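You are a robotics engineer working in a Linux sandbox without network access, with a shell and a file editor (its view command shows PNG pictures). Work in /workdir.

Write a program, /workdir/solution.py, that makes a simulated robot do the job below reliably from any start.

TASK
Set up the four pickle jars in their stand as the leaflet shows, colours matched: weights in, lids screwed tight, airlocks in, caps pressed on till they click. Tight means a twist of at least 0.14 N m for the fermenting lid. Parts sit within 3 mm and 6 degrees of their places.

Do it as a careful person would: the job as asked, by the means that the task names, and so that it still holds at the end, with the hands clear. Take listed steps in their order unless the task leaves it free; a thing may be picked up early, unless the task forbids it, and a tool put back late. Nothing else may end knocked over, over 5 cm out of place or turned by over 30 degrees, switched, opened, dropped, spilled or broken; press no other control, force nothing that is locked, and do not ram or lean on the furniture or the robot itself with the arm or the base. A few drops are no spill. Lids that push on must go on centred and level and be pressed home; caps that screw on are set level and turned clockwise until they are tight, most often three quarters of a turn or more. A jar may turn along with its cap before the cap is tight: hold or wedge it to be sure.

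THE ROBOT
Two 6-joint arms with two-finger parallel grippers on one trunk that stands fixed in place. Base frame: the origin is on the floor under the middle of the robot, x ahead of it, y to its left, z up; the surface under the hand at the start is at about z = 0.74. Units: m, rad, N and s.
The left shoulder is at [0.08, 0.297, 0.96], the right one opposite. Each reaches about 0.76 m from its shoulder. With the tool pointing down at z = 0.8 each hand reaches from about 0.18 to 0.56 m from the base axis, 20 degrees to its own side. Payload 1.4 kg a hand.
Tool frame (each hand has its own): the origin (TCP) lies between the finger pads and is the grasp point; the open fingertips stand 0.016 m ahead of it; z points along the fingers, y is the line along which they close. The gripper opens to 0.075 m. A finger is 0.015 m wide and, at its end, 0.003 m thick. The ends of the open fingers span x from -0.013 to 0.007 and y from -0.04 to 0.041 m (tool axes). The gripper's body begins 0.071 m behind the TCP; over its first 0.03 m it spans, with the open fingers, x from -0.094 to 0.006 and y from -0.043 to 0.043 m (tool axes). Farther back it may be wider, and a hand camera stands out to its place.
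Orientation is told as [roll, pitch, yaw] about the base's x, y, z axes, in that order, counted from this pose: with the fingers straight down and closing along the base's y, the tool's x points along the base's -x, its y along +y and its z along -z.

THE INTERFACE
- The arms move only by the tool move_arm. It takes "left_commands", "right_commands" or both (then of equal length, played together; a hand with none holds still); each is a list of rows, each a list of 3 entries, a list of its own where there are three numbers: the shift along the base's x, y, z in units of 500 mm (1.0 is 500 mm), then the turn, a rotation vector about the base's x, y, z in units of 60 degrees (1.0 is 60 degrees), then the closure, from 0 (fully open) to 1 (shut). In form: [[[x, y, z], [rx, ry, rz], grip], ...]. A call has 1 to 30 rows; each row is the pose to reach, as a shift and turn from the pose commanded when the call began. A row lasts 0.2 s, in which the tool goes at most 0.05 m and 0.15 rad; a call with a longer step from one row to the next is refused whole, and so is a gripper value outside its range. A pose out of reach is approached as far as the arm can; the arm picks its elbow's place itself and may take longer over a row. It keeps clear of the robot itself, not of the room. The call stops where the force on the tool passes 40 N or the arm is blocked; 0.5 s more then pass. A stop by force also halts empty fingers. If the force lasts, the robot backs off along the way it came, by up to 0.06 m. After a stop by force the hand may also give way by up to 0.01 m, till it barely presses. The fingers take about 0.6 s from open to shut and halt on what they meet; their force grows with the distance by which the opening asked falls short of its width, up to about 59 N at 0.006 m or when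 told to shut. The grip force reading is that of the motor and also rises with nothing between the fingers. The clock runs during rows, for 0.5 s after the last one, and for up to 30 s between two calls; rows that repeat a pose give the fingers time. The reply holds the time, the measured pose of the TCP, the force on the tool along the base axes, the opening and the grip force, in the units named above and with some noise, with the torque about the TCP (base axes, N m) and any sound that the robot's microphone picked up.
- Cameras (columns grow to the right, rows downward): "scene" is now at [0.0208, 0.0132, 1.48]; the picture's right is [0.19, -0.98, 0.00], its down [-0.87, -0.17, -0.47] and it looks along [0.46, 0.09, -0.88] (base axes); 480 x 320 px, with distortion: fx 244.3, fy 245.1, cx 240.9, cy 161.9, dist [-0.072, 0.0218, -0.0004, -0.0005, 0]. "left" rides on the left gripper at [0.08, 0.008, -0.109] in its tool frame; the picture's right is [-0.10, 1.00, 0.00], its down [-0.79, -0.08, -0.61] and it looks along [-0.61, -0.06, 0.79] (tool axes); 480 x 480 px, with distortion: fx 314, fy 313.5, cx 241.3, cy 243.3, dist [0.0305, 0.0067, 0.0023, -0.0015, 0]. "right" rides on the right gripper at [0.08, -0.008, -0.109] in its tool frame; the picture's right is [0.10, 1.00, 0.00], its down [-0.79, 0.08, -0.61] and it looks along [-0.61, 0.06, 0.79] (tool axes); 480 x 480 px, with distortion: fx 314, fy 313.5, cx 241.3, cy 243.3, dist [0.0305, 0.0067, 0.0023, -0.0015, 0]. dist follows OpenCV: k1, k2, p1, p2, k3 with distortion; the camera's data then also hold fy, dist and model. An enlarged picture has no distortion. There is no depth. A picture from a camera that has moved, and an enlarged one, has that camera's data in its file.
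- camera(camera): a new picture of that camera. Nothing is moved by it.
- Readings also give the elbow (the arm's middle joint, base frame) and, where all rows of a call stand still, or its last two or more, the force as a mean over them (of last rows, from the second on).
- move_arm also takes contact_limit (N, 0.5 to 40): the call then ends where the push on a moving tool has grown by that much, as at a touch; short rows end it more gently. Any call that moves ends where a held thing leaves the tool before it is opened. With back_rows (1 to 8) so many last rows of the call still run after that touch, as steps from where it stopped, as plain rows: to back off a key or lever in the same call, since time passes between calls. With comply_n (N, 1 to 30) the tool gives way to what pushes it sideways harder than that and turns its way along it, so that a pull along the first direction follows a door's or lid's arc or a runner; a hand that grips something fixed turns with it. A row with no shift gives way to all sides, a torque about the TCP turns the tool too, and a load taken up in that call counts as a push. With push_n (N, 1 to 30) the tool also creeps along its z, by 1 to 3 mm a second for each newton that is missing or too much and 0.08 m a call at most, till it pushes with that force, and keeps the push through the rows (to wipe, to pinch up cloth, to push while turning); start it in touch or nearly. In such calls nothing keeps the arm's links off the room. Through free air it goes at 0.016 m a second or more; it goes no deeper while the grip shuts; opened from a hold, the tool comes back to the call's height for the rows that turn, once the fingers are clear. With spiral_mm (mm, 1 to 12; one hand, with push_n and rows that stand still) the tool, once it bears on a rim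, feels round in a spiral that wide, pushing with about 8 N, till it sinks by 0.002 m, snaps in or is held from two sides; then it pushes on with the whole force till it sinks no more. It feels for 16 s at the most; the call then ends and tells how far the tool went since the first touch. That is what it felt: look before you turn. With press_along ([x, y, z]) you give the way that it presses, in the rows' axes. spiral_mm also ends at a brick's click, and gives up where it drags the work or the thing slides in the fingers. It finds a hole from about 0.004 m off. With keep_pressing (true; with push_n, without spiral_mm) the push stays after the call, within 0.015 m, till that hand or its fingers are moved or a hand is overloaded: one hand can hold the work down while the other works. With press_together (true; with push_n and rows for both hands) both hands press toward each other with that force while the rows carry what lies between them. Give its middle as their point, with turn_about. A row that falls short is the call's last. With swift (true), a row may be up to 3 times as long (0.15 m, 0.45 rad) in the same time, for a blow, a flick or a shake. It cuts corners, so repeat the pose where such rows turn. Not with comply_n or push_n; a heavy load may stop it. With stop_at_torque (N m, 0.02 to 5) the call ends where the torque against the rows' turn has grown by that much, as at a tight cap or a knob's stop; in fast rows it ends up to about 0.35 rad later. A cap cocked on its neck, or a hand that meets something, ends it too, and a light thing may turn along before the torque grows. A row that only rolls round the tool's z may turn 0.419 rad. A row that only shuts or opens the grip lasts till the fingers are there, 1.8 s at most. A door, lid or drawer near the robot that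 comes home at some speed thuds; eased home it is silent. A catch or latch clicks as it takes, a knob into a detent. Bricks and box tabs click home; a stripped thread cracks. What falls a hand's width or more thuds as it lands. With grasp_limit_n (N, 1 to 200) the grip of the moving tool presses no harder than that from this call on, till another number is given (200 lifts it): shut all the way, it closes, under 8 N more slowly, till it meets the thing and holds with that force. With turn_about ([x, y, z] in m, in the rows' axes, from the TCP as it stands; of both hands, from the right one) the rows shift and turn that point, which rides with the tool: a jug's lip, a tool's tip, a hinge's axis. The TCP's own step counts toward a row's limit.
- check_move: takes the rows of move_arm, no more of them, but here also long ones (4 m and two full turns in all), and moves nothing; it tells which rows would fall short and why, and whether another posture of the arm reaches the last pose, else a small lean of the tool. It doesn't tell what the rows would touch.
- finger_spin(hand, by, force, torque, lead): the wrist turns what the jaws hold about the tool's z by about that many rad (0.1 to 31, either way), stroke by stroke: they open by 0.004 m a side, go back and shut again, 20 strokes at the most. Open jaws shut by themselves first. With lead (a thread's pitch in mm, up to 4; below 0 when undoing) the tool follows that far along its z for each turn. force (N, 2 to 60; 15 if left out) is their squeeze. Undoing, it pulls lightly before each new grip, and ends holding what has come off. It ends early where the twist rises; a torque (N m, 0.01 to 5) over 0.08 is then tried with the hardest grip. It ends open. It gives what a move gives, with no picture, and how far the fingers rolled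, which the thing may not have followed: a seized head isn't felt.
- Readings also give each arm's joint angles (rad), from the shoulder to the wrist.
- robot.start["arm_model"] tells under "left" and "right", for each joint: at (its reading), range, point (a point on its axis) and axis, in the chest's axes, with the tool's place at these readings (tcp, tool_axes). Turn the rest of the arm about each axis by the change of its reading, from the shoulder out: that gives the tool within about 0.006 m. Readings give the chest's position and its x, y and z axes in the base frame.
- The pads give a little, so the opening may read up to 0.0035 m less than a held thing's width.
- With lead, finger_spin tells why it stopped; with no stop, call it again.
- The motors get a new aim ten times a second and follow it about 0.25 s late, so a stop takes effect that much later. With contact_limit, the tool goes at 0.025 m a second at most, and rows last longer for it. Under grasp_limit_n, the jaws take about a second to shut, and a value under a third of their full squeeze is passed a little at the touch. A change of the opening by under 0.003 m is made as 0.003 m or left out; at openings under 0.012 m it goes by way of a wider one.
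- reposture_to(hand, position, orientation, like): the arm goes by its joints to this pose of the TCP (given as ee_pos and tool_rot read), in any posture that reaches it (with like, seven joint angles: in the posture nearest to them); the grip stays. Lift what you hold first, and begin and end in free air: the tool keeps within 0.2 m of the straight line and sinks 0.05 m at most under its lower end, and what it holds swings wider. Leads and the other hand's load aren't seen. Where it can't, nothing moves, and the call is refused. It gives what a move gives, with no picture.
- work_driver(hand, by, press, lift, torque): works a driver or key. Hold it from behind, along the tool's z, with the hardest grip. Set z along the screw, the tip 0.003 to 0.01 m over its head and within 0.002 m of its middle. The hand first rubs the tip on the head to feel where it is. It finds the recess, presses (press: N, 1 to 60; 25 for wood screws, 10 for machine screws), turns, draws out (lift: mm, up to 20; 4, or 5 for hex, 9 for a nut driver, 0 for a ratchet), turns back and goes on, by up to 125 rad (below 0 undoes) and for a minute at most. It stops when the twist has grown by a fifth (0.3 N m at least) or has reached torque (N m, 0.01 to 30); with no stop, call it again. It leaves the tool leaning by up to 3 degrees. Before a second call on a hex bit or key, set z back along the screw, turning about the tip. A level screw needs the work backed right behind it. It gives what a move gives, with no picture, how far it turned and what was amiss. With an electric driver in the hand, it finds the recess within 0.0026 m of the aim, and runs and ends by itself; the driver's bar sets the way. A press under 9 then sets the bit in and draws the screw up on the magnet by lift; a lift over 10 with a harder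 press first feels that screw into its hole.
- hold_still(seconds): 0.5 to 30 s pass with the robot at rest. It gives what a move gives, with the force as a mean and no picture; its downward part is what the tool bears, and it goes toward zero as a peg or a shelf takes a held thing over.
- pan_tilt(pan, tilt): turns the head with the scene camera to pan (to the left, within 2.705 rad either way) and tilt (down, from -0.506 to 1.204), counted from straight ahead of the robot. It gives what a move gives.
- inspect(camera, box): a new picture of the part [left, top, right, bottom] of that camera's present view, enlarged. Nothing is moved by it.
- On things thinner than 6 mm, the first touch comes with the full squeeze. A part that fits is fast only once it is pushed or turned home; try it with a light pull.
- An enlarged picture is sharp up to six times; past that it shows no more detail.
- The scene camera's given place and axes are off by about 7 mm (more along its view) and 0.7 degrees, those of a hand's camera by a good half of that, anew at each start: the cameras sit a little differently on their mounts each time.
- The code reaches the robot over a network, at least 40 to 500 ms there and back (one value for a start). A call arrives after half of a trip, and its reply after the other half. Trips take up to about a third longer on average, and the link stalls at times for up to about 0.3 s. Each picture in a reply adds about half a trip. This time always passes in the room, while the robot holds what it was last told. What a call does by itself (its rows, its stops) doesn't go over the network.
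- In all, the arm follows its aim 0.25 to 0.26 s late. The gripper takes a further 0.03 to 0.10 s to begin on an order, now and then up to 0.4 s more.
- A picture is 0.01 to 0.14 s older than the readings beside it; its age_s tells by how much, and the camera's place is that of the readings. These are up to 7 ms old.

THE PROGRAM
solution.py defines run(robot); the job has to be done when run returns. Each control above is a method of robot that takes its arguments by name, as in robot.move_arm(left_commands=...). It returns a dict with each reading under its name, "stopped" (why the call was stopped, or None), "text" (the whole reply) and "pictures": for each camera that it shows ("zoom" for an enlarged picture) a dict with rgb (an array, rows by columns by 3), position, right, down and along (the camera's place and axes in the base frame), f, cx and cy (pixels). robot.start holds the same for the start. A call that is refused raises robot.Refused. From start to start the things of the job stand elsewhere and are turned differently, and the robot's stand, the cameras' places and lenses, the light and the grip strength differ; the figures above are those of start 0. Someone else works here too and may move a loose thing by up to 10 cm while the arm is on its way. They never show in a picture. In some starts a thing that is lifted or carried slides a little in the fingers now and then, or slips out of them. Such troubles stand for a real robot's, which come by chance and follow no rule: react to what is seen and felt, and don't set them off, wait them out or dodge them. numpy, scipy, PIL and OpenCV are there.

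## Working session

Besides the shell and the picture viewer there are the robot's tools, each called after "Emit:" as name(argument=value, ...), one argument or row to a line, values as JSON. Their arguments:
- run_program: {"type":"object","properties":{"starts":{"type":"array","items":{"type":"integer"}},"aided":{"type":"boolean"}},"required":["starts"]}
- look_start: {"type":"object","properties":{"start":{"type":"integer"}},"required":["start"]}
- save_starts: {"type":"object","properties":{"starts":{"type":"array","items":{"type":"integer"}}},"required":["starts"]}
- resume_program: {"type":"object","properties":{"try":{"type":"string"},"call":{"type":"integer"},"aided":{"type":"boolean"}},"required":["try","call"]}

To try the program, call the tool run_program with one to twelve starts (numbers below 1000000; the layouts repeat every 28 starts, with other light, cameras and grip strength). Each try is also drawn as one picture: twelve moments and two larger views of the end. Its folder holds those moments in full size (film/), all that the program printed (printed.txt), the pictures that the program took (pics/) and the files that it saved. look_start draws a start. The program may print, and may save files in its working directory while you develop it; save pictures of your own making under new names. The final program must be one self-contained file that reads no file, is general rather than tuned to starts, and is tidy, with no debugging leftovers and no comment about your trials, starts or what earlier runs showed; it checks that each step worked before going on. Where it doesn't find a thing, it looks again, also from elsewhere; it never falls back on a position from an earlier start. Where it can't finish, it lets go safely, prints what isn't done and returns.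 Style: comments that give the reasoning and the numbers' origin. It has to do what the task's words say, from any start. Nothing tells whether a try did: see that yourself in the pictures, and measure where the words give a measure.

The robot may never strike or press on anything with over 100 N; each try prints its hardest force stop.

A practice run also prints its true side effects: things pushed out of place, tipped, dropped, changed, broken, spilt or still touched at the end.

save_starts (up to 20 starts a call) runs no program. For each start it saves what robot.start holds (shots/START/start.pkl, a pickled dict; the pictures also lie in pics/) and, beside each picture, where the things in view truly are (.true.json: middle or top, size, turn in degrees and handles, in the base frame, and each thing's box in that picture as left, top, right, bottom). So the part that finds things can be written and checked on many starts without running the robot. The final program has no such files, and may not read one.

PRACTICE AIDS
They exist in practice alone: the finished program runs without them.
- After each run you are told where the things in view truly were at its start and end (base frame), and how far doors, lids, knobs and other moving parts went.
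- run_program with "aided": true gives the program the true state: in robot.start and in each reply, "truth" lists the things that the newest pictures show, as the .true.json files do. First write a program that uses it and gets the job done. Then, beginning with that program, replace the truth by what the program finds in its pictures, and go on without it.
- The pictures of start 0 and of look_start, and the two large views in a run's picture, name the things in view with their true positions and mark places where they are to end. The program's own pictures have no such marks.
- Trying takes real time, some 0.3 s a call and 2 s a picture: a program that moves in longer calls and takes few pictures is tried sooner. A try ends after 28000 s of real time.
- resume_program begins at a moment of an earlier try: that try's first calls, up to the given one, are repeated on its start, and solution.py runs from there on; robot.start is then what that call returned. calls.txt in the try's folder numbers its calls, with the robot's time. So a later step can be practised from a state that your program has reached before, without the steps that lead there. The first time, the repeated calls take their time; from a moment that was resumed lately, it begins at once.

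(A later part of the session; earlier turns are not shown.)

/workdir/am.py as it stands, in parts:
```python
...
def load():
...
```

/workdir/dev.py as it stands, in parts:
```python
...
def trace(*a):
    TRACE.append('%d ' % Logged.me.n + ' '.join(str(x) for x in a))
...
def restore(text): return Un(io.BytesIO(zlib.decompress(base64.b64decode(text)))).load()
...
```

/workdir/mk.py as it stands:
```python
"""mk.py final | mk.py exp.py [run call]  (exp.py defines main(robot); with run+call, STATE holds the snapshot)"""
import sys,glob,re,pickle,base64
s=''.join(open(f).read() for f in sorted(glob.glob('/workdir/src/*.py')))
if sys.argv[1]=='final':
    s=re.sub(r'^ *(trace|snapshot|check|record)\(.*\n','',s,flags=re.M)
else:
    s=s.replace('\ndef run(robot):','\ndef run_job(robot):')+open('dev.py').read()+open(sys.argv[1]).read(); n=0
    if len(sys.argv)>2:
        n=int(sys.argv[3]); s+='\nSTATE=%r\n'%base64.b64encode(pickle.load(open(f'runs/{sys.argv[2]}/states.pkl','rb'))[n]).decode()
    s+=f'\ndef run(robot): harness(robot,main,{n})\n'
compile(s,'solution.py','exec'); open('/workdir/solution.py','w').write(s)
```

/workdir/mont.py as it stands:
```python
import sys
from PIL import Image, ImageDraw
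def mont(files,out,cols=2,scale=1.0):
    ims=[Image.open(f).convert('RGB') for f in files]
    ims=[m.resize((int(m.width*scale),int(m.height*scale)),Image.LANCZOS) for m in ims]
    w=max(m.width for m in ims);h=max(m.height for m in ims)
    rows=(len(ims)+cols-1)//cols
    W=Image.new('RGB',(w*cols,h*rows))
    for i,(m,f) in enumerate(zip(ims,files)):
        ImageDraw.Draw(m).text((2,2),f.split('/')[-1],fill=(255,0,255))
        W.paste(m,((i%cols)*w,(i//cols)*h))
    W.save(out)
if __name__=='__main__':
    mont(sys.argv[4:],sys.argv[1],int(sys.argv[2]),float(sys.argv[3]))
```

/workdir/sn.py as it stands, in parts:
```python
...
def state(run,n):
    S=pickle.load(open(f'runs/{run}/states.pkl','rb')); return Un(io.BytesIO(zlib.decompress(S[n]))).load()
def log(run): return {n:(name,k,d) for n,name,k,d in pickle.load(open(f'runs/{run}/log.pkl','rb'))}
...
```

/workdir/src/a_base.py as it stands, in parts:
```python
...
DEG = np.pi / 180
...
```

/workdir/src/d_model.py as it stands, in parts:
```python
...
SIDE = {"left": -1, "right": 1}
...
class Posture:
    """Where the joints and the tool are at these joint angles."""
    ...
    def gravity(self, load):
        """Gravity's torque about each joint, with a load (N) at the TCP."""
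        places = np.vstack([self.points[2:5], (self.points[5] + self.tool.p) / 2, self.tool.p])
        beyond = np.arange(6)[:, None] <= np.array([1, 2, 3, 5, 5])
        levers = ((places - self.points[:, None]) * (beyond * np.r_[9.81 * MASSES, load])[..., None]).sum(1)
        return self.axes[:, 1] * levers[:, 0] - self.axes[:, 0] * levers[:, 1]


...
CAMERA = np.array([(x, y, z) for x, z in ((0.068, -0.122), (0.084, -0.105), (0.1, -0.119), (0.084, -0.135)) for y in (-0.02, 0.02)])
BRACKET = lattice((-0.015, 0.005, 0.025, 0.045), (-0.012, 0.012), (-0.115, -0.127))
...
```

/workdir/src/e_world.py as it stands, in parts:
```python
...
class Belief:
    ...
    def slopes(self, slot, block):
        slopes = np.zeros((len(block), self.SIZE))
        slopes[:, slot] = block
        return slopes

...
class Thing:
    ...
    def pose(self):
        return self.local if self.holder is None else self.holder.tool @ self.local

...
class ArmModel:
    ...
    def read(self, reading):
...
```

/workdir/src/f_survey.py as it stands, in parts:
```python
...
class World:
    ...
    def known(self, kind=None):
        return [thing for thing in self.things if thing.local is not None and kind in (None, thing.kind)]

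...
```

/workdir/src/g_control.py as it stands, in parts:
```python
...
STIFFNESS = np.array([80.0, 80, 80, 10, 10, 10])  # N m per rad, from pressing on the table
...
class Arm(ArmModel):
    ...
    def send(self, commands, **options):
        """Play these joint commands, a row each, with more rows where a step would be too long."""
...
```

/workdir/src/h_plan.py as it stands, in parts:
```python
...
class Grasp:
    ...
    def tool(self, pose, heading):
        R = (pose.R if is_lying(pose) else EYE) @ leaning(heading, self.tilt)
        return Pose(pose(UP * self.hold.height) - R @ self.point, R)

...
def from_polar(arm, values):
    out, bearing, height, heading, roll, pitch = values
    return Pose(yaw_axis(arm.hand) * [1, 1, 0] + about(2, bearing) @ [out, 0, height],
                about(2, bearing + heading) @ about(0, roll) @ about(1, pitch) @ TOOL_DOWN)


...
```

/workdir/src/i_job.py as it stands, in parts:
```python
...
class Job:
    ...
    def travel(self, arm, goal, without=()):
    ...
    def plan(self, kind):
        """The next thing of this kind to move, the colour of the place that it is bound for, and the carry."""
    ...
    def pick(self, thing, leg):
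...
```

```bash
cd /workdir && cat > tr.sh <<'EOF'
#!/bin/bash
# tr.sh run from to [pattern]: trace lines of these calls
awk -v a=$2 -v b=$3 '$1+0>=a && $1+0<=b' runs/$1/trace.txt | grep -v " cand " | grep -- "${4:-.}" | tr -s ' ' | cut -c1-${W:-170}
EOF
chmod +x tr.sh; ./tr.sh 013_start1 36 400 "PLAN\|down\|pressed\|MISHAP\|LOST\|STOP\|TAIL\|missing"; ./tr.sh 013_start3 250 262
```

```text
36 PLAN yellow jar [ 0.5058 -0.2943 0.7401] yellow right 20 0.38 True
58 down [-0.5544 -1.5822 1.2552]
59 pressed [-1.5717 -0.9419 0.9362]
64 PLAN red jar [0.4429 0.2927 0.74 ] red left 30 0.69 True
87 down [-1.2171 -0.7594 1.0984]
88 pressed [-1.6001 -0.2124 0.2125]
93 PLAN green jar [ 0.4081 -0.4954 0.74 ] green right 40 1.45 True
120 down [-1.7906 0.1216 7.9912]
121 pressed [-2.2288 -1.1244 0.6581]
126 PLAN purple jar [0.6903 0.1422 0.74 ] purple left 60 3.43 True
135 MISHAP the purple jar is not where it was
146 missing []
146 PLAN purple jar [0.6902 0.1422 0.74 ] purple left 60 3.43 True
156 TAIL stopped in row 5 (left hand): the held thing left the tool; the commanded pose is now the measured one
156 STOP stopped in row 5 (left hand): the held thing left the tool; the commanded pose is now the measured one 0.0458 [ 0.9 0.3 -2.2]
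156 MISHAP the left arm was stopped: stopped in row 5 (left hand): the held thing left the tool; the commanded pose is now the measured one
168 missing []
168 PLAN purple jar [0.6855 0.1443 0.74 ] purple left 60 3.41 True
194 down [ 1.4857 -1.8006 13.8892]
195 pressed [-3.8528 -0.4327 0.0075]
200 PLAN weight [0.3344 0.2668 0.74 ] green left 15 0.29 True
230 down [ 1.8732 -0.4177 -1.7553]
231 pressed [ 1.4705 -0.7598 -2.0541]
236 PLAN weight [0.3451 0.0478 0.74 ] purple right 15 0.31 True
269 down [-1.2858 0.6157 0.862 ]
270 pressed [-1.2033 -0.7722 0.1468]
275 PLAN weight [0.5056 0.4166 0.74 ] red left 25 0.45 True
306 down [-0.3365 -1.4204 1.494 ]
307 pressed [-1.6855 -0.3026 -0.524 ]
312 PLAN weight [0.5223 0.4988 0.7399] yellow left 35 0.8 True
335 down [0.12 0.8508 1.4174]
336 pressed [-0.7675 1.259 -1.0685]
250 drive left 3 short [ -0.3 -3.7 -16.1 6. -4.5 2.7] way [0. 0. 0. 0. 0. 0.] F [ 1.2 -1.1 3.7] [-0.08 -0.04 -0.02] w 0.013
250 pressed [-0.3901 1.6183 -3.8642]
250 TRUTH weight [-5.1 -0.1 -5.8] z 0.834 tilt 3/0.3
251 drive left 1 short [ 0.4 -1.4 3.5 2.9 -0. -0.7] way [0. 0. 0. 0. 0. 0.] F [-0.1 0.2 0.5] [-0.04 -0.02 -0.05] w 0.013
253 drive left 5 short [ 2.9 -2.5 -1.2 9.9 -0.2 2.4] way [-1. -1. -1. 1. -0. -1.] F [-0.7 0.4 -1. ] [ 0. -0.04 0.02] w 0.022
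254 left weight 144 1.0 0.57 [-0.2 0.6 -0.2 -0.9 -0.7 0. ]
254 left stand 127 0.48 0.93 [ 1.4 1.3 0.7 -0.2 0. 0.1]
254 left yellow jar 143 1.0 0.53 [-1. 0.4 1. -0.6 -0.2 -0. ]
254 left purple jar 142 0.9 0.61 [ 1.1 -0.6 -0.1 -0. -0.4 0. ]
254 left red lid 100 0.45 0.97 [ 0.3 -0.6 -0.2 0.4 0.9 -0. ]
254 left airlock 186 0.66 0.53 [-0.2 -0.7 0.2 -0.2 -0.2 -0. ]
254 left cap 48 0.45 1.0 [-0.1 0.8 -0.2 0.5 -0.2 0. ]
255 scene weight 118 0.92 0.54 [ 0.3 0.4 -1.4 0.2 -0.2 0. ]
255 scene stand 230 0.68 0.91 [-0. -0. 0.1 0. 0.1 0. ]
255 scene red jar 80 0.5 0.5 [-0.6 0.4 0.8 0.5 0. 0. ]
255 scene yellow jar 166 0.99 0.5 [-2.5 1.1 2.3 0.1 0.4 -0. ]
255 scene purple jar 177 1.0 0.59 [-0.4 0.1 0.8 0.2 0. 0. ]
255 scene weight 40 0.27 0.49 [ 0.1 -0.1 -0.3 0.8 0.7 0. ]
255 TRUTH weight [-6.4 -1.4 -0.4] z 0.832 tilt 0/0.5
255 SNAP
255 PLAN weight [0.2814 0.4043 0.74 ] purple left 40 1.36 True
257 drive left 36 short [ -5.1 -5.1 -11. 1.7 -5. 1.3] way [-1. 1. 1. -1. -1. -1.] F [-0.5 -1.2 0.8] [-0.04 0.1 0.02] w 0.0319
258 left weight 140 0.84 0.89 [ 1.9 -0.5 1.4 -0.2 -1. -0. ]
258 left airlock 113 0.97 0.39 [ 0.3 0.3 -0.1 0.1 0.1 0. ]
259 scene weight 112 1.0 0.95 [ 0.2 0. -0.1 -0.5 -0.3 -0. ]
259 scene airlock 210 1.0 0.68 [ 0.3 0.4 -0.2 0.6 -0.5 -0. ]
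259 TRUTH weight [-9.6 -0.8 0.5] z 0.751 tilt 0/0.0
260 STOP None 0.0319 [-1.1 -0.4 1.1]
260 MISHAP the left arm was stopped: out of reach
262 drive left 7 short [ 7.2 4.1 -2.9 4.4 6.5 -0.3] way [ 1. -1. -1. 1. 1. 1.] F [ 0.3 0. -1.1] [0.06 0.01 0.03] w 0.0749
```

```bash
cd /workdir && ./tr.sh 013_start1 126 157 | grep -v "left [a-z ]*\(lid\|cap\|stand\|weight\)\|scene [a-z ]*\(lid\|cap\|stand\|weight\)" | grep -v "^14[0-6] scene" | head -40; python3 -c "
from sn import *
L=log('013_start3'); print(L[260][2]['text'][-420:]); print(L[260][2]['left_joint angles'],len(L[260][1]['left_commands']))"; python3 mont.py tmp/m.png 3 1 runs/013_start1/p0135.jpg runs/013_start1/p0152.jpg runs/013_start1/film/04*.png
```

```text
126 scene green jar 156 0.9 0.58 [-0.8 -0.4 0.6 -0.1 -0.3 0. ]
126 scene red jar 112 0.65 0.68 [-1.5 -0.9 1.8 -0.5 -0. 0. ]
126 scene purple jar 0 0.0 0.0 [0. 0. 0. 0. 0. 0.]
126 scene airlock 0 0.0 0.0 [0. 0. 0. 0. 0. 0.]
126 scene airlock 0 0.0 0.0 [0. 0. 0. 0. 0. 0.]
126 TRUTH green jar [13.1 3.4 0.5] z 0.798 tilt 0/0.2
126 SNAP
126 PLAN purple jar [0.6903 0.1422 0.74 ] purple left 60 3.43 True
128 drive right 39 short [-2.4 12.8 23.8 -6.7 -0.6 -6. ] way [-1. -1. -1. 1. 1. 1.] F [-0.1 0.5 -1. ] [-0.04 -0.01 -0.03] w 0.0749
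130 drive left 36 short [ 3.1 7.8 -9.9 21.7 1.5 2.3] way [ 1. 1. 1. -1. -1. -1.] F [-0.3 -0.2 1.4] [-0.01 0.02 0.03] w 0.0749
131 left purple jar 115 0.57 0.44 [-1.7 -1.5 -0.3 0.1 0.4 -0.1]
131 left airlock 168 0.55 0.74 [ 0.2 0. 0.2 -0.1 -0. 0. ]
131 left airlock 218 0.63 0.15 [-3.1 3.1 -0.3 -0. 0.2 -2.2]
132 scene purple jar 167 0.88 0.71 [ 1.4 0.6 0.1 0. -0.8 0. ]
132 scene red jar 174 1.0 0.6 [-1.6 -0.7 2.7 -0.5 -0.1 0. ]
132 scene yellow jar 176 1.0 0.67 [-1.9 0.7 2.2 0.6 0.4 0. ]
132 scene green jar 170 1.0 0.66 [-0.8 0.2 1.6 0.1 -0.1 -0. ]
132 TRUTH purple jar [13.2 5.2 0.5] z 0.787 tilt 0/0.0
133 drive left 2 short [-0.4 9. -7.1 9.2 0.8 2.6] way [ 1. 1. -1. 1. -0. 1.] F [-1.2 1. 0.2] [ 0.04 -0.02 0.02] w 0.0749
134 drive left 7 short [-7.6 43. 16.7 51.4 -3.2 1.1] way [ 1. 1. 1. -1. 0. 1.] F [-1.1 0. 8.2] [0.57 0.84 0.09] w 0.0749
135 left purple jar 118 0.59 0.34 [-0.7 1.8 -2.5 0.2 0.5 0. ]
135 left airlock 116 0.39 0.7 [-0.2 2.2 -2.1 -0.1 0.1 0. ]
135 left airlock 192 0.63 0.13 [-0.4 1.4 -0.2 -0.1 0.3 3.4]
135 TRUTH purple jar [13.2 5.2 0.5] z 0.787 tilt 0/0.0
135 MISHAP the purple jar is not where it was
137 drive left 5 short [ -3. -18.1 19.9 -2.9 -0.4 -3.5] way [ 1. -1. -1. 1. 0. 1.] F [ 1.4 -1.1 -1. ] [-0.01 -0.02 0. ] w 0.0749
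140 drive left 37 short [-1.2 20.1 -6.6 -4.7 -0.9 -0.2] way [-1. -1. -1. 1. 1. 1.] F [ 0.3 -0.4 -2.4] [ 0. -0.02 -0.01] w 0.0749
146 missing []
146 SNAP
146 PLAN purple jar [0.6902 0.1422 0.74 ] purple left 60 3.43 True
148 drive left 36 short [ -3.3 -23.2 -11.6 -12.7 -3.4 1.6] way [ 1. 1. 1. -1. -1. -1.] F [ 1.8 -0.5 1.4] [0.02 0.03 0.02] w 0.0749
149 left purple jar 170 0.83 0.52 [-1.1 -2. 0.3 0.1 0.2 -0.1]
149 left airlock 269 1.0 0.7 [ 0.2 -0. 0.2 0.1 0.1 0. ]
149 left airlock 343 1.0 0.22 [ 1. -8.5 0.7 -0. -0.5 -5.4]
150 scene purple jar 115 0.6 0.73 [ 1.4 0.6 0.1 0.3 -0.8 0. ]
150 scene red jar 174 1.0 0.6 [-1.4 -0.5 2.5 -0.4 -0.1 0. ]
150 scene yellow jar 175 1.0 0.67 [-1.7 0.6 1.8 0.5 0.5 -0. ]
150 scene green jar 170 1.0 0.65 [-0.8 0.1 1.3 0.1 -0.1 -0. ]
150 TRUTH purple jar [13.2 5.3 0.5] z 0.787 tilt 0/0.0
151 drive left 3 short [ -1.7 -14.3 5.4 -15.1 0.1 1.5] way [ 1. -1. -1. -1. -1. -0.] F [-0.6 0.6 -1.3] [ 0.04 -0.01 0.01] w 0.0749
t_ft_force: [0.0, -0.1, 0.4]
right_ft_torque: [-0.02, -0.05, -0.01]
right_width: 0.0751
right_gripper_force: 0.1
right_joint angles: [-0.436, -0.405, 0.0, 1.501, 1.178, 1.592, -0.051]
right_elbow: [-0.0159, -0.2641, 1.2029]
left joints allow a turn about the tool's z of: [1.396, -2.618]
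chest position: [-0.0001, 0.0, 0.96]
chest axes: [[1.0, 0.0, 0.0], [0.0, 1.0, 0.0], [0.0, 0.0, 1.0]]
head pan, tilt: [-0.002, 0.949]
[-0.654, -0.253, 0.0, 2.735, 0.11, 1.086, -0.654] 6Traceback (most recent call last):
  File "/workdir/mont.py", line 14, in <module>
    mont(sys.argv[4:],sys.argv[1],int(sys.argv[2]),float(sys.argv[3]))
    ~~~~^^^^^^^^^^^^^^^^^^^^^^^^^^^^^^^^^^^^^^^^^^^^^^^^^^^^^^^^^^^^^^
  File "/workdir/mont.py", line 4, in mont
    ims=[Image.open(f).convert('RGB') for f in files]
         ~~~~~~~~~~^^^
    fp = builtins.open(filename, "rb")
FileNotFoundError: [Errno 2] No such file or directory: 'runs/013_start1/p0152.jpg'
```

```bash
cd /workdir && python3 -c "
from sn import *
L=log('013_start3'); t=L[260][2]['text']; i=t.index('out of reach'); print(t[max(0,i-200):i+300]); print(L[0][2]['arm_model']['left']['range'])
j=state('013_start1',126)
print([t.pose.p for t in j.world.known('airlock')])
r=j.plan('jar'); leg=r[2]; print(leg.pick.p,leg.pick.z,leg.pick(CAMERA).mean(0),leg.pick(BRACKET)[[0,-1]])
"; python3 mont.py tmp/m.png 3 1 runs/013_start1/p0131.jpg runs/013_start1/p0132.jpg runs/013_start1/p0135.jpg
```

```text
4, 1.1]
left_ft_torque: [-0.05, 0.04, 0.01]
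left_width: 0.0319
left_gripper_force: 0.0
left_joint angles: [-0.654, -0.253, 0.0, 2.735, 0.11, 1.086, -0.654]
left_elbow: [0.024, 0.272, 1.216]
left hand out of reach, approached as far as the arm can: row 2 (row 2: the arm would meet the robot's body; short by 0.006 m and 0.0 rad)
right_ee_pos: [0.2943, -0.4155, 1.1793]
right_tool_rot: [-0.078, -0.866, -0.36]
right_ft_force: [0.0, -0.1, 0.4]
right_ft_torque: [-0.02, -0.05, -0.01]
right_width: 0.0751
[[-2.58309, 3.01942], [-1.53589, 2.05949], [0.0, 0.0], [0.03491, 3.05433], [-1.53589, 1.53589], [0.03491, 3.10669], [-2.05949, 2.05949]]
[array([0.6702, 0.0586, 0.7551]), array([0.5247, 0.3055, 0.74  ]), array([0.7152, 0.4403, 0.74  ]), array([0.6669, 0.0597, 0.74  ])]
[0.6893 0.1427 0.8097] [ 0.757  -0.4206 -0.5   ] [0.5616 0.2137 0.7971] [[0.603  0.177  0.8802]
 [0.5793 0.2176 0.8343]]
```

View /workdir/tmp/m.png

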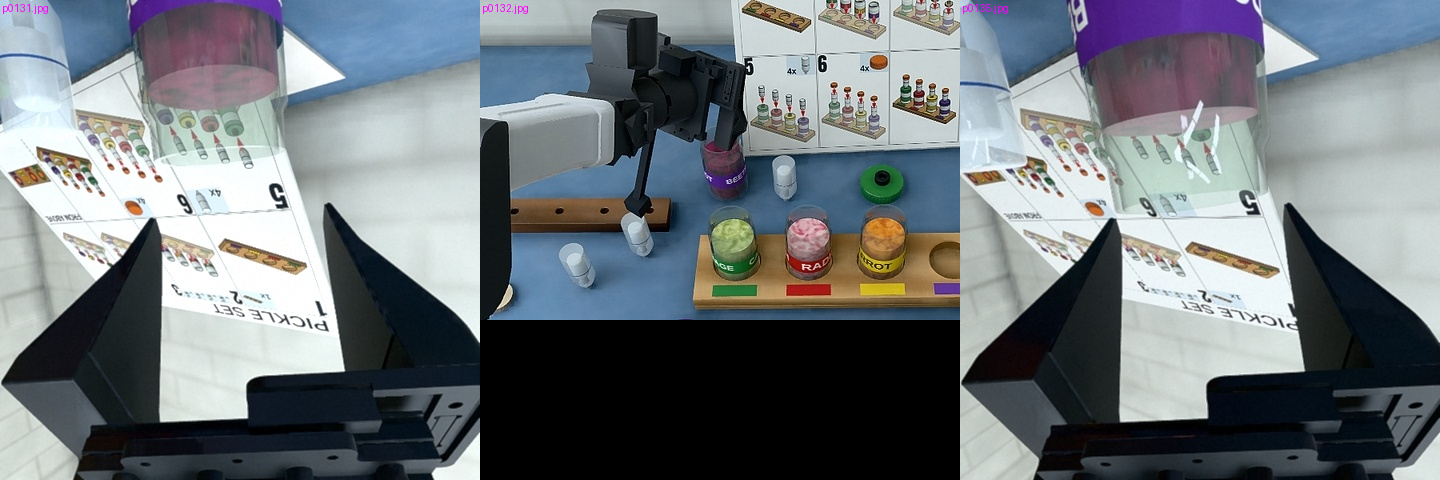

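```bash
cd /workdir && grep "^10 *cand airlock" runs/013_start1/trace.txt | head -8 | cut -c1-100; python3 -c "
from sn import *
p=Posture('left',np.array([-0.654, -0.253, 2.735, 0.11, 1.086, -0.654])); t=p.tool
print(t.p,'cam',t(CAMERA).mean(0),'wrist',p.points[3:5])
"; python3 mont.py tmp/m.png 2 1 runs/013_start1/film/11*.png runs/013_start1/p0194.jpg 2>/dev/null || ls runs/013_start1/p01[89]*; ./tr.sh 013_start1 36 200 "drive" | awk '{print $1}' | wc -l;  ./tr.sh 013_start1 45 62 "drive\|settle\|TRUTH"
```

```text
10   cand airlock None 0.68 0.48 [0.6696 0.0604 0.74  ] False 4
10   cand airlock None 0.67 0.48 [0.7181 0.4444 0.74  ] False 3
10   cand airlock None 0.6 0.48 [0.5246 0.3078 0.74  ] False 2
10   cand airlock None 0.6 0.48 [0.6766 0.0595 0.755 ] True 1
10   cand airlock None 0.6 0.48 [0.5733 0.2424 0.74  ] False 0
10   cand airlock None 0.58 0.48 [0.6589 0.06   0.755 ] True 0
10   cand airlock None 0.56 0.48 [0.7939 0.4945 0.755 ] True 0
10   cand airlock None 0.53 0.48 [0.7346 0.4617 0.755 ] True 0
[0.2862 0.4056 0.8413] cam [0.1452 0.4251 0.8769] wrist [[0.1802 0.3921 1.0588]
 [0.2109 0.4157 0.9957]]
runs/013_start1/p0181.jpg
runs/013_start1/p0183.jpg
runs/013_start1/p0184.jpg
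runs/013_start1/p0186.jpg
runs/013_start1/p0187.jpg
runs/013_start1/p0199.jpg
84
45 TRUTH yellow jar [16.1 3.6 0.8] z 0.811 tilt 1/1.2
46 drive right 13 short [ -2.3 -4.3 -18.6 14.9 3.3 -4. ] way [ 1. 1. -1. 1. 1. 1.] F [-3.7 -2.8 -2.9] [-0.01 0. 0. ] w 0.0554
48 TRUTH yellow jar [13.9 3.5 0.8] z 0.836 tilt 1/0.6; stand [12.7 3.9 0.5] z 0.753 tilt 0/0.1
49 drive right 3 short [ 1.1 -7.6 7.6 -9.9 2.6 4.4] way [-0. 1. 1. -1. 1. -1.] F [-1.4 -0.1 -2.2] [ 0.02 0.03 -0.01] w 0.0554
51 TRUTH yellow jar [14.4 4.1 0.6] z 0.819 tilt 1/0.5; stand [12.5 4. 0.5] z 0.753 tilt 0/0.1
52 drive right 1 short [-0.2 5.3 -6. 2.1 0.9 -3.9] way [ 0. 1. 0. -1. 0. -1.] F [ 0.6 -0.6 -1.6] [0. 0.03 0.01] w 0.0554
53 drive right 1 short [-0. -0.8 1.5 -4. -0.4 -3.8] way [ 0. 0. 0. 0. 0. -1.] F [ 1. 0.6 -1.6] [ 0.02 -0.02 0. ] w 0.0554
54 drive right 1 short [ 0.4 -0.2 -7.3 3.6 2.9 3.5] way [ 0. 0. 0. -1. 0. -1.] F [-0.8 0.1 -2.7] [ 0.03 0.03 -0.04] w 0.0554
55 drive right 1 short [ 0.5 4.3 -13.7 4.8 -1. 0.1] way [ 0. 0. 0. -1. 0. -1.] F [ 4.6 3. -2.5] [-0.05 0.04 -0.03] w 0.0554
56 drive right 1 short [-1.2 -7.8 6.1 -8.8 -1.5 2.4] way [ 0. -1. 0. -1. 0. 1.] F [ 4.9 1.8 -3.3] [0.01 0.06 0.02] w 0.0554
57 drive right 1 short [-0.5 -2.9 -4.6 0.6 0.1 0.5] way [ 0. -1. 0. -1. 0. 0.] F [ 0.7 0.2 -4. ] [0.04 0.01 0.01] w 0.0554
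57 settled [ 2. 0.4 2.8 0.5 -0.3 -2.2]
57 TRUTH yellow jar [14.4 5.1 0.8] z 0.813 tilt 1/0.5
58 drive right 6 short [ 2.5 0.3 5.1 -10.4 1.8 3.1] way [-1. 1. 1. -1. 1. 1.] F [0.4 0.9 1.3] [0.09 0.03 0.01] w 0.0554
59 drive right 3 short [-1.9 0. -1. -0.9 -0.4 -1.9] way [0. 0. 0. 0. 0. 0.] F [-0.8 -0.4 2.2] [ 0.13 -0.04 -0.03] w 0.0554
59 TRUTH yellow jar [13.8 3.2 -0.5] z 0.799 tilt 0/0.4
60 drive right 1 short [-0.4 -0.9 3.7 -2.7 2.5 1.5] way [0. 0. 0. 0. 0. 0.] F [-1. -0.7 -0.7] [ 0.03 -0.02 0.03] w 0.0554
62 drive right 8 short [ 0.7 -4.9 9.1 -4.6 -0.3 -1.3] way [-0. 1. -1. 1. -0. -0.] F [-3.7 -1.2 -0.5] [ 0.01 -0.02 0.02] w 0.0749
```

```bash
cd /workdir && cat > t8.py <<'EOF'
from sn import *
def moves(run):
    R=pickle.load(open(f'runs/{run}/records.pkl','rb')); out=[]
    for a,b in zip(R,R[1:]):
        if a[1]=='from' and b[1]=='to': out.append(dict(n=b[0],hand=a[2],q0=a[3],path=a[4],cmd=a[5],load=a[6],push=a[7],free=a[8],q=b[3],F=b[4],T=b[5],way=b[6]))
    return out
if __name__=='__main__':
  for run in sys.argv[1:]:
    M=moves(run)
    for hand in SIDE:
        S=[m for m in M if m['hand']==hand and m['free']]
        for j in range(6):
            rows=[];y=[]
            for m in S:
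                last=(m['path'][-2] if len(m['path'])>1 else m['q0'])
                if abs(m['way'][j])<0.99 or abs(m['q'][j]-m['q0'][j])<0.003: continue
                P=Posture(hand,m['q']); g=P.gravity(0)[j]; lv=-P.slopes(P.tool.p)[2][j]/STIFFNESS[j]
                w=m['way'][j]; speed=abs(m['path'][-1][j]-last[j])
                rows.append([w,1,g,w*abs(g),lv*(m['load']>1),w*min(speed,0.03)]); y.append(m['cmd'][-1][j]-m['q'][j])
            A,y=np.array(rows),np.array(y)*1e3; ok=np.ones(len(y),bool)
            for _ in range(3):
                x=np.linalg.solve(A[ok].T@A[ok]+1e-6*np.eye(6),A[ok].T@y[ok]); r=y-A@x; ok=abs(r)<3*r[ok].std()
            print(run[-2:],hand[0],j,len(y),'fric %.1f bias %.1f grav %.2f gfric %.2f load %.1f speed %.2f'%(x[0],x[1],x[2],x[3],x[4]/1e3,x[5]/1e3),'rms %.1f'%r[ok].std(),'g range',A[:,2].min().round(1),A[:,2].max().round(1))
EOF
python3 t8.py 013_start1 013_start3
```

```text
t1 l 0 31 fric 3.1 bias -0.1 grav 0.00 gfric 0.00 load 0.0 speed 0.02 rms 2.1 g range -0.0 -0.0
t1 l 1 60 fric 1.9 bias 4.3 grav -0.70 gfric 0.79 load -1.9 speed 0.35 rms 5.0 g range 1.2 13.7
t1 l 2 50 fric -0.6 bias -2.0 grav 0.00 gfric 1.42 load -2.3 speed 0.15 rms 8.0 g range 3.1 5.8
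t1 l 3 73 fric 4.1 bias 0.5 grav -0.80 gfric 1.30 load -2.3 speed 0.09 rms 7.8 g range -0.2 1.3
t1 l 4 40 fric 2.4 bias -0.9 grav -13.43 gfric 10.19 load -2.4 speed 0.09 rms 2.4 g range -0.2 0.1
t1 l 5 49 fric 1.6 bias 0.2 grav 78.65 gfric 133.69 load -0.2 speed 0.25 rms 3.0 g range -0.0 0.0
t1 r 0 21 fric 3.2 bias -0.2 grav 0.00 gfric 0.00 load 0.0 speed 0.09 rms 3.6 g range 0.0 0.0
t1 r 1 34 fric 3.9 bias 1.1 grav -0.41 gfric 0.85 load -2.1 speed -0.07 rms 4.7 g range 1.4 13.2
t1 r 2 32 fric -38.1 bias 32.5 grav -6.82 gfric 10.14 load -0.7 speed -0.03 rms 12.7 g range 4.0 5.6
t1 r 3 47 fric -1.0 bias 1.5 grav 4.54 gfric 4.74 load -3.7 speed 0.25 rms 6.7 g range -0.3 1.0
t1 r 4 16 fric 3.0 bias -0.5 grav 1.78 gfric 28.05 load -2.2 speed -0.14 rms 2.3 g range -0.0 0.1
t1 r 5 29 fric -0.1 bias -1.4 grav -180.48 gfric 260.97 load 0.4 speed 0.13 rms 2.6 g range -0.0 0.0
t3 l 0 26 fric 2.8 bias 0.2 grav 0.00 gfric 0.00 load 0.0 speed 0.02 rms 1.2 g range 0.0 0.0
t3 l 1 46 fric 2.7 bias 0.1 grav -0.14 gfric 1.07 load -2.5 speed 0.09 rms 3.6 g range 1.7 12.7
t3 l 2 45 fric -1.0 bias -4.3 grav -0.00 gfric 1.66 load -0.0 speed -0.05 rms 6.3 g range 3.7 5.5
t3 l 3 53 fric 2.5 bias 3.0 grav -3.26 gfric 1.81 load -2.7 speed 0.06 rms 5.4 g range -0.2 1.0
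t3 l 4 27 fric 3.8 bias 3.8 grav -47.46 gfric 2.45 load -1.0 speed 0.05 rms 3.7 g range -0.0 0.1
t3 l 5 37 fric 3.9 bias 0.1 grav 288.64 gfric -117.04 load -0.4 speed 0.10 rms 2.5 g range -0.0 0.0
t3 r 0 18 fric 3.4 bias 1.0 grav 0.00 gfric 0.00 load 0.0 speed -0.08 rms 3.1 g range 0.0 0.0
t3 r 1 35 fric 1.0 bias -1.5 grav 0.04 gfric 1.19 load -2.6 speed 0.15 rms 3.0 g range 1.3 12.5
t3 r 2 29 fric -8.4 bias 17.4 grav -3.92 gfric 3.18 load -1.4 speed -0.05 rms 3.8 g range 4.3 5.8
t3 r 3 38 fric 2.5 bias 5.5 grav -5.57 gfric 2.08 load -2.2 speed 0.03 rms 4.3 g range -0.1 1.0
t3 r 4 22 fric 2.3 bias 4.7 grav 134.20 gfric 121.24 load -2.7 speed 0.38 rms 4.2 g range -0.1 0.1
t3 r 5 32 fric 1.9 bias 0.5 grav 171.62 gfric -127.89 load -0.8 speed 0.21 rms 3.3 g range -0.0 0.0
```

```bash
cd /workdir && cat > t9.py <<'EOF'
from t8 import *
M=moves(sys.argv[1]); a,b=int(sys.argv[2]),int(sys.argv[3])
for m in M:
    if a<=m['n']<=b:
        P=Posture(m['hand'],m['q']); w=P.slopes(P.tool.p)[2]*(2.4 if m['load']>1 else m['load'])/STIFFNESS
        c=m['cmd'][-1]-w
        print(m['n'],m['hand'][0],'%2d'%len(m['path']),'F' if m['free'] else 'c',' | '.join('%5.0f %5.0f %4.0f'%((m['q'][j]-m['q0'][j])*1e3,(c[j]-m['q0'][j])*1e3,(c[j]-m['q'][j])*1e3) for j in (1,2,3)),' g',P.gravity(0)[1:4].round(1))
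EOF
echo "per joint(shoulder,elbow,wrist): moved, cmd-start, cmd-end"; python3 t9.py 013_start1 37 62;  python3 t9.py 013_start1 200 232
```

```text
per joint(shoulder,elbow,wrist): moved, cmd-start, cmd-end
37 r 19 F   940   953   13 |    39    50   10 |  -540  -546   -6  g [9.3 4.9 0.3]
40 r  2 F     6    18   12 |    18    20    2 |   -17   -18   -0  g [9.3 4.9 0.3]
41 r  7 F    80    97   17 |    96    93   -3 |  -176  -175    1  g [9.4 4.5 0.3]
44 r  4 F   -39   -53  -15 |   -48   -55   -7 |   109   107   -2  g [9.3 4.7 0.3]
46 r 13 F   390   406   16 |  -794  -819  -25 |   387   406   19  g [12.1  5.1  0.3]
49 r  3 F     9    19   10 |    52    63   11 |   -60   -68   -8  g [12.1  5.1  0.3]
52 r  1 F     1    20   19 |     6     3   -3 |   -11   -12   -1  g [12.1  5.1  0.3]
53 r  1 F     1     6    5 |    -2     3    5 |     4     2   -2  g [12.1  5.1  0.3]
54 r  1 F     0     6    5 |     7     3   -4 |    -7    -6    1  g [12.1  5.1  0.3]
55 r  1 F    -4     6   10 |    14     3  -11 |    -9    -5    5  g [12.1  5.1  0.3]
56 r  1 F     4   -12  -16 |    -6     3    9 |     4    -2   -6  g [12.1  5.1  0.3]
57 r  1 F    -2   -18  -16 |     5     3   -2 |    -5    -7   -2  g [12.1  5.1  0.3]
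58 r  6 c    11    28   17 |    40    53   13 |   -54   -67  -13  g [12.1  5.1  0.3]
59 r  3 c    -0    31   31 |     1    17   16 |     1    15   14  g [12.1  5.1  0.3]
60 r  1 c     1     0   -1 |    -4     0    4 |     3     0   -3  g [12.1  5.1  0.3]
62 r  8 F   -11    -5    6 |  -249  -261  -12 |   260   266    6  g [12.1  5.1  0.3]
201 l 27 F -1242 -1229   12 |  1814  1819    5 |   -25   -31   -6  g [4.5 4.6 0.3]
204 l  6 F   211   214    2 |   145   151    6 |  -352  -350    2  g [5.2 3.5 0.3]
206 l  1 F   -15   -30  -15 |     2     3    2 |    16    25    9  g [5.1 3.5 0.3]
207 l  4 F    87   103   16 |    31    33    2 |  -118  -130  -11  g [5.4 3.1 0.3]
209 l  1 F     1    20   19 |    -0     0    0 |    -0   -24  -24  g [5.4 3.1 0.3]
210 l  1 F     1    23   23 |    -0     0    0 |    -0   -33  -33  g [5.4 3.1 0.3]
211 l  1 F     1    26   26 |    -1     0    1 |    -0   -42  -42  g [5.4 3.1 0.3]
212 l  1 F     1    29   29 |     0     0   -0 |    -1   -49  -48  g [5.4 3.1 0.3]
213 l  1 F     0    31   31 |    -0     0    0 |    -0   -53  -53  g [5.4 3.1 0.3]
214 l  1 F     1    34   34 |    -1     0    1 |     0   -53  -53  g [5.4 3.1 0.3]
216 l  4 F  -116  -126  -10 |   -50   -64  -14 |   145   157   12  g [5.2 3.8 0.3]
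218 l 14 F   790   806   16 | -1695 -1713  -18 |   944   961   18  g [11.9  5.1  0.3]
221 l  3 F   -25   -39  -14 |   118   111   -6 |  -123  -122    1  g [11.8  5.1  0.3]
224 l  1 F     0     0   -0 |    15     0  -15 |    25    43   18  g [11.8  5.1  0.3]
225 l  1 F    -5   -19  -14 |     8     0   -8 |   -24   -24    0  g [11.8  5.1  0.3]
226 l  1 F    -8   -18  -10 |    11    -0  -11 |    15    25   10  g [11.7  5.1  0.3]
227 l  1 F     1     0   -1 |    -0     0    0 |   -23   -22    1  g [11.7  5.1  0.3]
228 l  1 F    -1   -15  -14 |     7     0   -7 |    10    20   10  g [11.7  5.1  0.3]
229 l  1 F    -3   -19  -16 |    -3     0    3 |    -3   -10   -6  g [11.7  5.1  0.3]
230 l 10 c    31    39    8 |    63    80   18 |   -90  -101  -12  g [11.8  5.1  0.3]
231 l  3 c     0    24   24 |     0    14   13 |     0     8    8  g [11.8  5.1  0.3]
232 l  1 c    -1     0    1 |    -1     0    1 |    -0     0    0  g [11.8  5.1  0.3]
```

```bash
cd /workdir && cat > t10.py <<'EOF'
from t8 import *
run=sys.argv[1]; M=moves(run); L=log(run); a,b=int(sys.argv[2]),int(sys.argv[3])
for m in M:
    if a<=m['n']<=b:
        d=L[m['n']][2]; h=m['hand']; J=np.delete(d[h+'_joint angles'],2); rows=L[m['n']][1][h+'_commands']
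        print(m['n'],((J-m['q'])*1e3).round(1),'cmd-q',((m['cmd'][-1]-J)*1e3).round(0),'row',(np.array(rows[-1][0])*500).round(1),(np.array(rows[-1][1])*1047).round(0),'pos',d[h+'_ee_pos'],d[h+'_ft_force'],d['clock'])
EOF
python3 t10.py 013_start1 218 229
```

```text
218 [ 0.1 -0.9  1.5 -0.4  0.5  1.6] cmd-q [  4.  15. -20.  17.  -1.  -3.] row [ 190.4 -154.9   90.8] [  10.   66. -257.] pos [0.5309, 0.1066, 0.8993] [-5.1, 2.7, -0.2] 378.7
221 [-0.   1.2 -3.1  2.9  0.2  1.5] cmd-q [  0. -17.  -4.  -2.  -0.   0.] row [ 9.  -2.7 -4.9] [-12. -67.  22.] pos [0.5357, 0.1037, 0.8823] [7.4, -3.2, 0.2] 381.3
224 [-0.  -1.2 -0.9 -0.  -0.9 -0.1] cmd-q [  0.  -1. -15.  17.   2.  -2.] row [-11.5   5.1  -9.7] [25. 57. -1.] pos [0.5268, 0.1072, 0.8774] [3.5, -1.3, -0.1] 383.3
225 [-0.5  0.8 -2.3  0.4 -1.1 -0.3] cmd-q [  0. -16.  -7.  -1.  -1.  -3.] row [ 7.6 -3.1  6. ] [-17. -43.  -6.] pos [0.5309, 0.1058, 0.8781] [2.5, -0.9, -0.3] 384.5
226 [-0.9 -0.2  0.8 -0.8 -0.8 -0.8] cmd-q [  0. -12. -13.  10.   1.   4.] row [-7.4  2.6 -0.9] [ 9. 27. 13.] pos [0.5255, 0.1075, 0.8786] [-1.1, -0.3, -1.8] 385.7
227 [ 0.9 -1.6  0.9 -1.2  1.7  2. ] cmd-q [ 3. -2. -2.  1.  1. -3.] row [ 4.3 -1.4 -7.2] [ -1. -11. -14.] pos [0.5312, 0.1072, 0.8785] [2.2, -1.2, 1.4] 386.8
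228 [ 0.9 -0.3  1.1 -0.5  1.  -0.1] cmd-q [  1. -15.  -9.  10.  -5.  -2.] row [-3.5  1.3  6.2] [-9. 10.  1.] pos [0.5275, 0.1088, 0.877] [-1.7, -0.5, -0.3] 388.0
229 [-0.3  0.1  0.7 -1.1  2.3  2.6] cmd-q [ -1. -17.   1.  -6.  -6.   0.] row [ 3.3 -1.5  1.1] [-13. -14.   2.] pos [0.5285, 0.1067, 0.8794] [3.4, -1.7, -1.1] 389.3
```

```bash
cd /workdir && cat > t10.py <<'EOF'
from t8 import *
run=sys.argv[1]; M=moves(run); L=log(run); a,b=int(sys.argv[2]),int(sys.argv[3])
for m in M:
    if a<=m['n']<=b:
        h=m['hand']; P=Posture(h,m['q']); tau=-P.slopes(P.tool.p).T@np.r_[m['F'],m['T']]
        print(m['n'],'moved',((m['q']-m['q0'])*1e3)[1:4].round(0),'believed',((m['cmd'][-1]-m['q'])*1e3).round(0),'from force',(tau/STIFFNESS*1e3).round(0))
EOF
python3 t10.py 013_start1 201 232;python3 t10.py 013_start1 49 57
```

```text
201 moved [-1242.  1814.   -25.] believed [-1. 12.  5. -6. -5. -4.] from force [ -1.   2.  -0. -16.   5.  -4.]
204 moved [ 211.  145. -352.] believed [ 1.  2.  6.  2. -4.  1.] from force [ 1.  4.  3.  3. -2.  5.]
206 moved [-15.   2.  16.] believed [  3. -15.   2.   9.  -3.   4.] from force [  2.  -1.   5.  35. -13.   4.]
207 moved [  87.   31. -118.] believed [  3.  16.   2. -11.  -5.  -2.] from force [ 2. 12. 12. 25. -7.  3.]
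209 moved [ 1. -0. -0.] believed [ -1.  19.   0. -24.  -3.   5.] from force [  6.  10.  -2. -44. -29.  10.]
210 moved [ 1. -0. -0.] believed [ -0.  23.   0. -33.  -1.   6.] from force [  4.  13.   3. -25. -19.   8.]
211 moved [ 1. -1. -0.] believed [  0.  26.   1. -42.   0.   8.] from force [  4.  19.   5. -42. -20.  10.]
212 moved [ 1.  0. -1.] believed [  0.  29.  -0. -48.   0.  10.] from force [  0.  22.   2. -64.  -1.   5.]
213 moved [ 0. -0. -0.] believed [  4.  31.   0. -53.   2.  15.] from force [ -3.  18.  -3. -85.  13.  -1.]
214 moved [ 1. -1.  0.] believed [  3.  34.   1. -53.  -1.  -0.] from force [  2.  22.  -3. -95.  -7.   3.]
216 moved [-116.  -50.  145.] believed [  3. -11. -15.  11.   0.   0.] from force [-0. -5. -2.  8.  2. -1.]
218 moved [  790. -1695.   944.] believed [  4.  14. -19.  17.  -1.  -2.] from force [   4.   -5.  -15. -137.  -14.    5.]
221 moved [ -25.  118. -123.] believed [  0. -16.  -7.   0.  -0.   2.] from force [ -1.   8.  24. 191.   5.  -1.]
224 moved [ 0. 15. 25.] believed [  0.  -2. -16.  17.   1.  -2.] from force [ 1.  3. 11. 89. -5. -1.]
225 moved [ -5.   8. -24.] believed [ -0. -16.  -9.  -1.  -2.  -4.] from force [ 1.  0.  6. 61. -2. -2.]
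226 moved [-8. 11. 15.] believed [ -0. -12. -12.  10.   0.   4.] from force [ -5. -12.  -9. -28.  16.  -1.]
227 moved [  1.  -0. -23.] believed [ 4. -3. -1. -0.  3. -1.] from force [-1. 11. 12. 61.  4. -7.]
228 moved [-1.  7. 10.] believed [  2. -16.  -8.  10.  -4.  -2.] from force [ -7.  -3.  -5. -30.  14.  -1.]
229 moved [-3. -3. -3.] believed [ -1. -17.   2.  -7.  -4.   3.] from force [-2. -3.  8. 89.  1. -1.]
230 moved [ 31.  63. -90.] believed [ -0.   6.  17. -12.  -6.  -2.] from force [ 2. 22. 13. 19. -8.  5.]
231 moved [0. 0. 0.] believed [-2. 22. 12.  7. -3.  1.] from force [ -2.  16.   7. -15.   9.   3.]
232 moved [-1. -1. -0.] believed [-2.  1.  1.  0. -0. -0.] from force [-0.  2.  6. 46.  1.  3.]
49 moved [  9.  52. -60.] believed [  1.  -5.   2. -15.   3.  -1.] from force [ -3. -16. -12. -40.   9.  -3.]
52 moved [  1.   6. -11.] believed [ -0.   4. -11.  -9.  -0.  -6.] from force [  5. -10.  -5.  -1. -13.   4.]
53 moved [ 1. -2.  4.] believed [ -0. -10.  -4.  -9.  -2.  -9.] from force [-1. -8. -1. 26.  2. -1.]
54 moved [ 0.  7. -7.] believed [  0. -10. -13.  -6.   2.  -4.] from force [ -2. -18. -12. -26.   8.  -6.]
55 moved [-4. 14. -9.] believed [  0.  -5. -19.  -3.  -2.  -5.] from force [ -4.  -8.   9. 118.   6.  -6.]
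56 moved [ 4. -6.  4.] believed [ -1. -31.   1. -14.  -3.   1.] from force [  3. -13.   5. 111.  -7.   3.]
57 moved [-2.  5. -5.] believed [ -1. -31. -10.  -9.  -1.   1.] from force [  1. -24. -11.   6.  -1.   1.]
```

```bash
cd /workdir && cat > x3.py <<'EOF'
def main(robot):
    job=restore(STATE); W=job.world; arm=W.arms['left']; out=[]
    for name,pol in (('mid',[0.38,-0.3,0.92,0,0,-15*DEG]),('far',[0.51,-0.3,0.92,0,0,-15*DEG])):
        job.travel(arm,from_polar(arm,pol)); c=arm.q.copy(); arm.send([c,c]); q0=arm.q.copy(); c0=c.copy()
        out.append(f'{name} q {q0}')
        def go(step,rows=1,rest=1):
            nonlocal c
            path=[c+step*1e-3*(i+1)/rows for i in range(rows)]; c=path[-1]; arm.send(path+[c]*rest)
            return '%d:%s'%(round(((c-c0)*1e3)[j]),'/'.join('%.0f'%v for v in ((arm.q-q0)*1e3)[1:4]))
        for j in (3,2,1):
            e=np.eye(6)[j]
            out.append(f' j{j} small '+' '.join(go(e*s) for s in [4]*7+[-4]*14+[4]*7))
            out.append(f' j{j} big '+' '.join(go(e*s) for s in [40,-40,-40,40])+' slow '+' '.join(go(e*s,8) for s in [40,-40,-40,40]))
        W.read(robot.hold_still(seconds=5)); out.append('still '+go(np.zeros(6)))
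    trace('\n'.join(out))
EOF
python3 mk.py x3.py 013_start1 36
```

```text
(no output)
```

Emit:
resume_program(
  try="013_start1",
  call=36,
)

```text
start 1: the program ran to its end; ended at 387 s after 224 calls; force stops 0; side effects: none; picture: runs/014_start1/film.png
truly, at the start (base frame, m): pickle stand middle [0.527, -0.023, 0.753], turned -90.0 degrees; fermenting cabbage jar middle [0.39, -0.499, 0.787], turned 27.0 degrees; pickling weight middle [0.331, 0.046, 0.751], turned -9.0 degrees; fermenting radish jar middle [0.431, 0.289, 0.787], turned -85.0 degrees; pickling weight middle [0.511, 0.494, 0.751], turned 21.0 degrees; airlock middle [0.653, 0.055, 0.777], turned 59.0 degrees; fermenting carrot jar middle [0.489, -0.298, 0.787], turned -74.0 degrees; pickling weight middle [0.494, 0.412, 0.751], turned 170.0 degrees; fermenting beetroot jar middle [0.677, 0.137, 0.787], turned 79.0 degrees; pickling weight middle [0.322, 0.264, 0.751], turned -93.0 degrees; airlock middle [0.56, 0.236, 0.777], turned -117.0 degrees; fermenting lid middle [0.674, -0.078, 0.753], turned 22.0 degrees; airlock cap middle [0.4, 0.014, 0.746], turned -39.0 degrees; fermenting lid middle [0.372, -0.244, 0.753], turned -87.0 degrees; airlock cap middle [0.359, -0.346, 0.746], turned -107.0 degrees; fermenting lid middle [0.326, 0.148, 0.753], turned 143.0 degrees
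truly, at the end (base frame, m): pickle stand middle [0.527, -0.023, 0.753], turned -90.0 degrees; fermenting cabbage jar middle [0.39, -0.499, 0.787], turned 27.0 degrees; pickling weight middle [0.331, 0.046, 0.751], turned -9.0 degrees; fermenting radish jar middle [0.431, 0.289, 0.787], turned -85.0 degrees; pickling weight middle [0.511, 0.494, 0.751], turned 21.0 degrees; airlock middle [0.653, 0.055, 0.777], turned 59.0 degrees; fermenting carrot jar middle [0.489, -0.298, 0.787], turned -74.0 degrees; pickling weight middle [0.494, 0.412, 0.751], turned 170.0 degrees; airlock middle [0.512, 0.301, 0.777], turned 39.0 degrees; fermenting beetroot jar middle [0.677, 0.137, 0.787], turned 79.0 degrees; pickling weight middle [0.322, 0.264, 0.751], turned -93.0 degrees; airlock middle [0.56, 0.236, 0.777], turned -117.0 degrees; fermenting lid middle [0.674, -0.078, 0.753], turned 22.0 degrees; airlock cap middle [0.4, 0.014, 0.746], turned -39.0 degrees; fermenting lid middle [0.372, -0.244, 0.753], turned -87.0 degrees; airlock cap middle [0.359, -0.346, 0.746], turned -107.0 degrees
```

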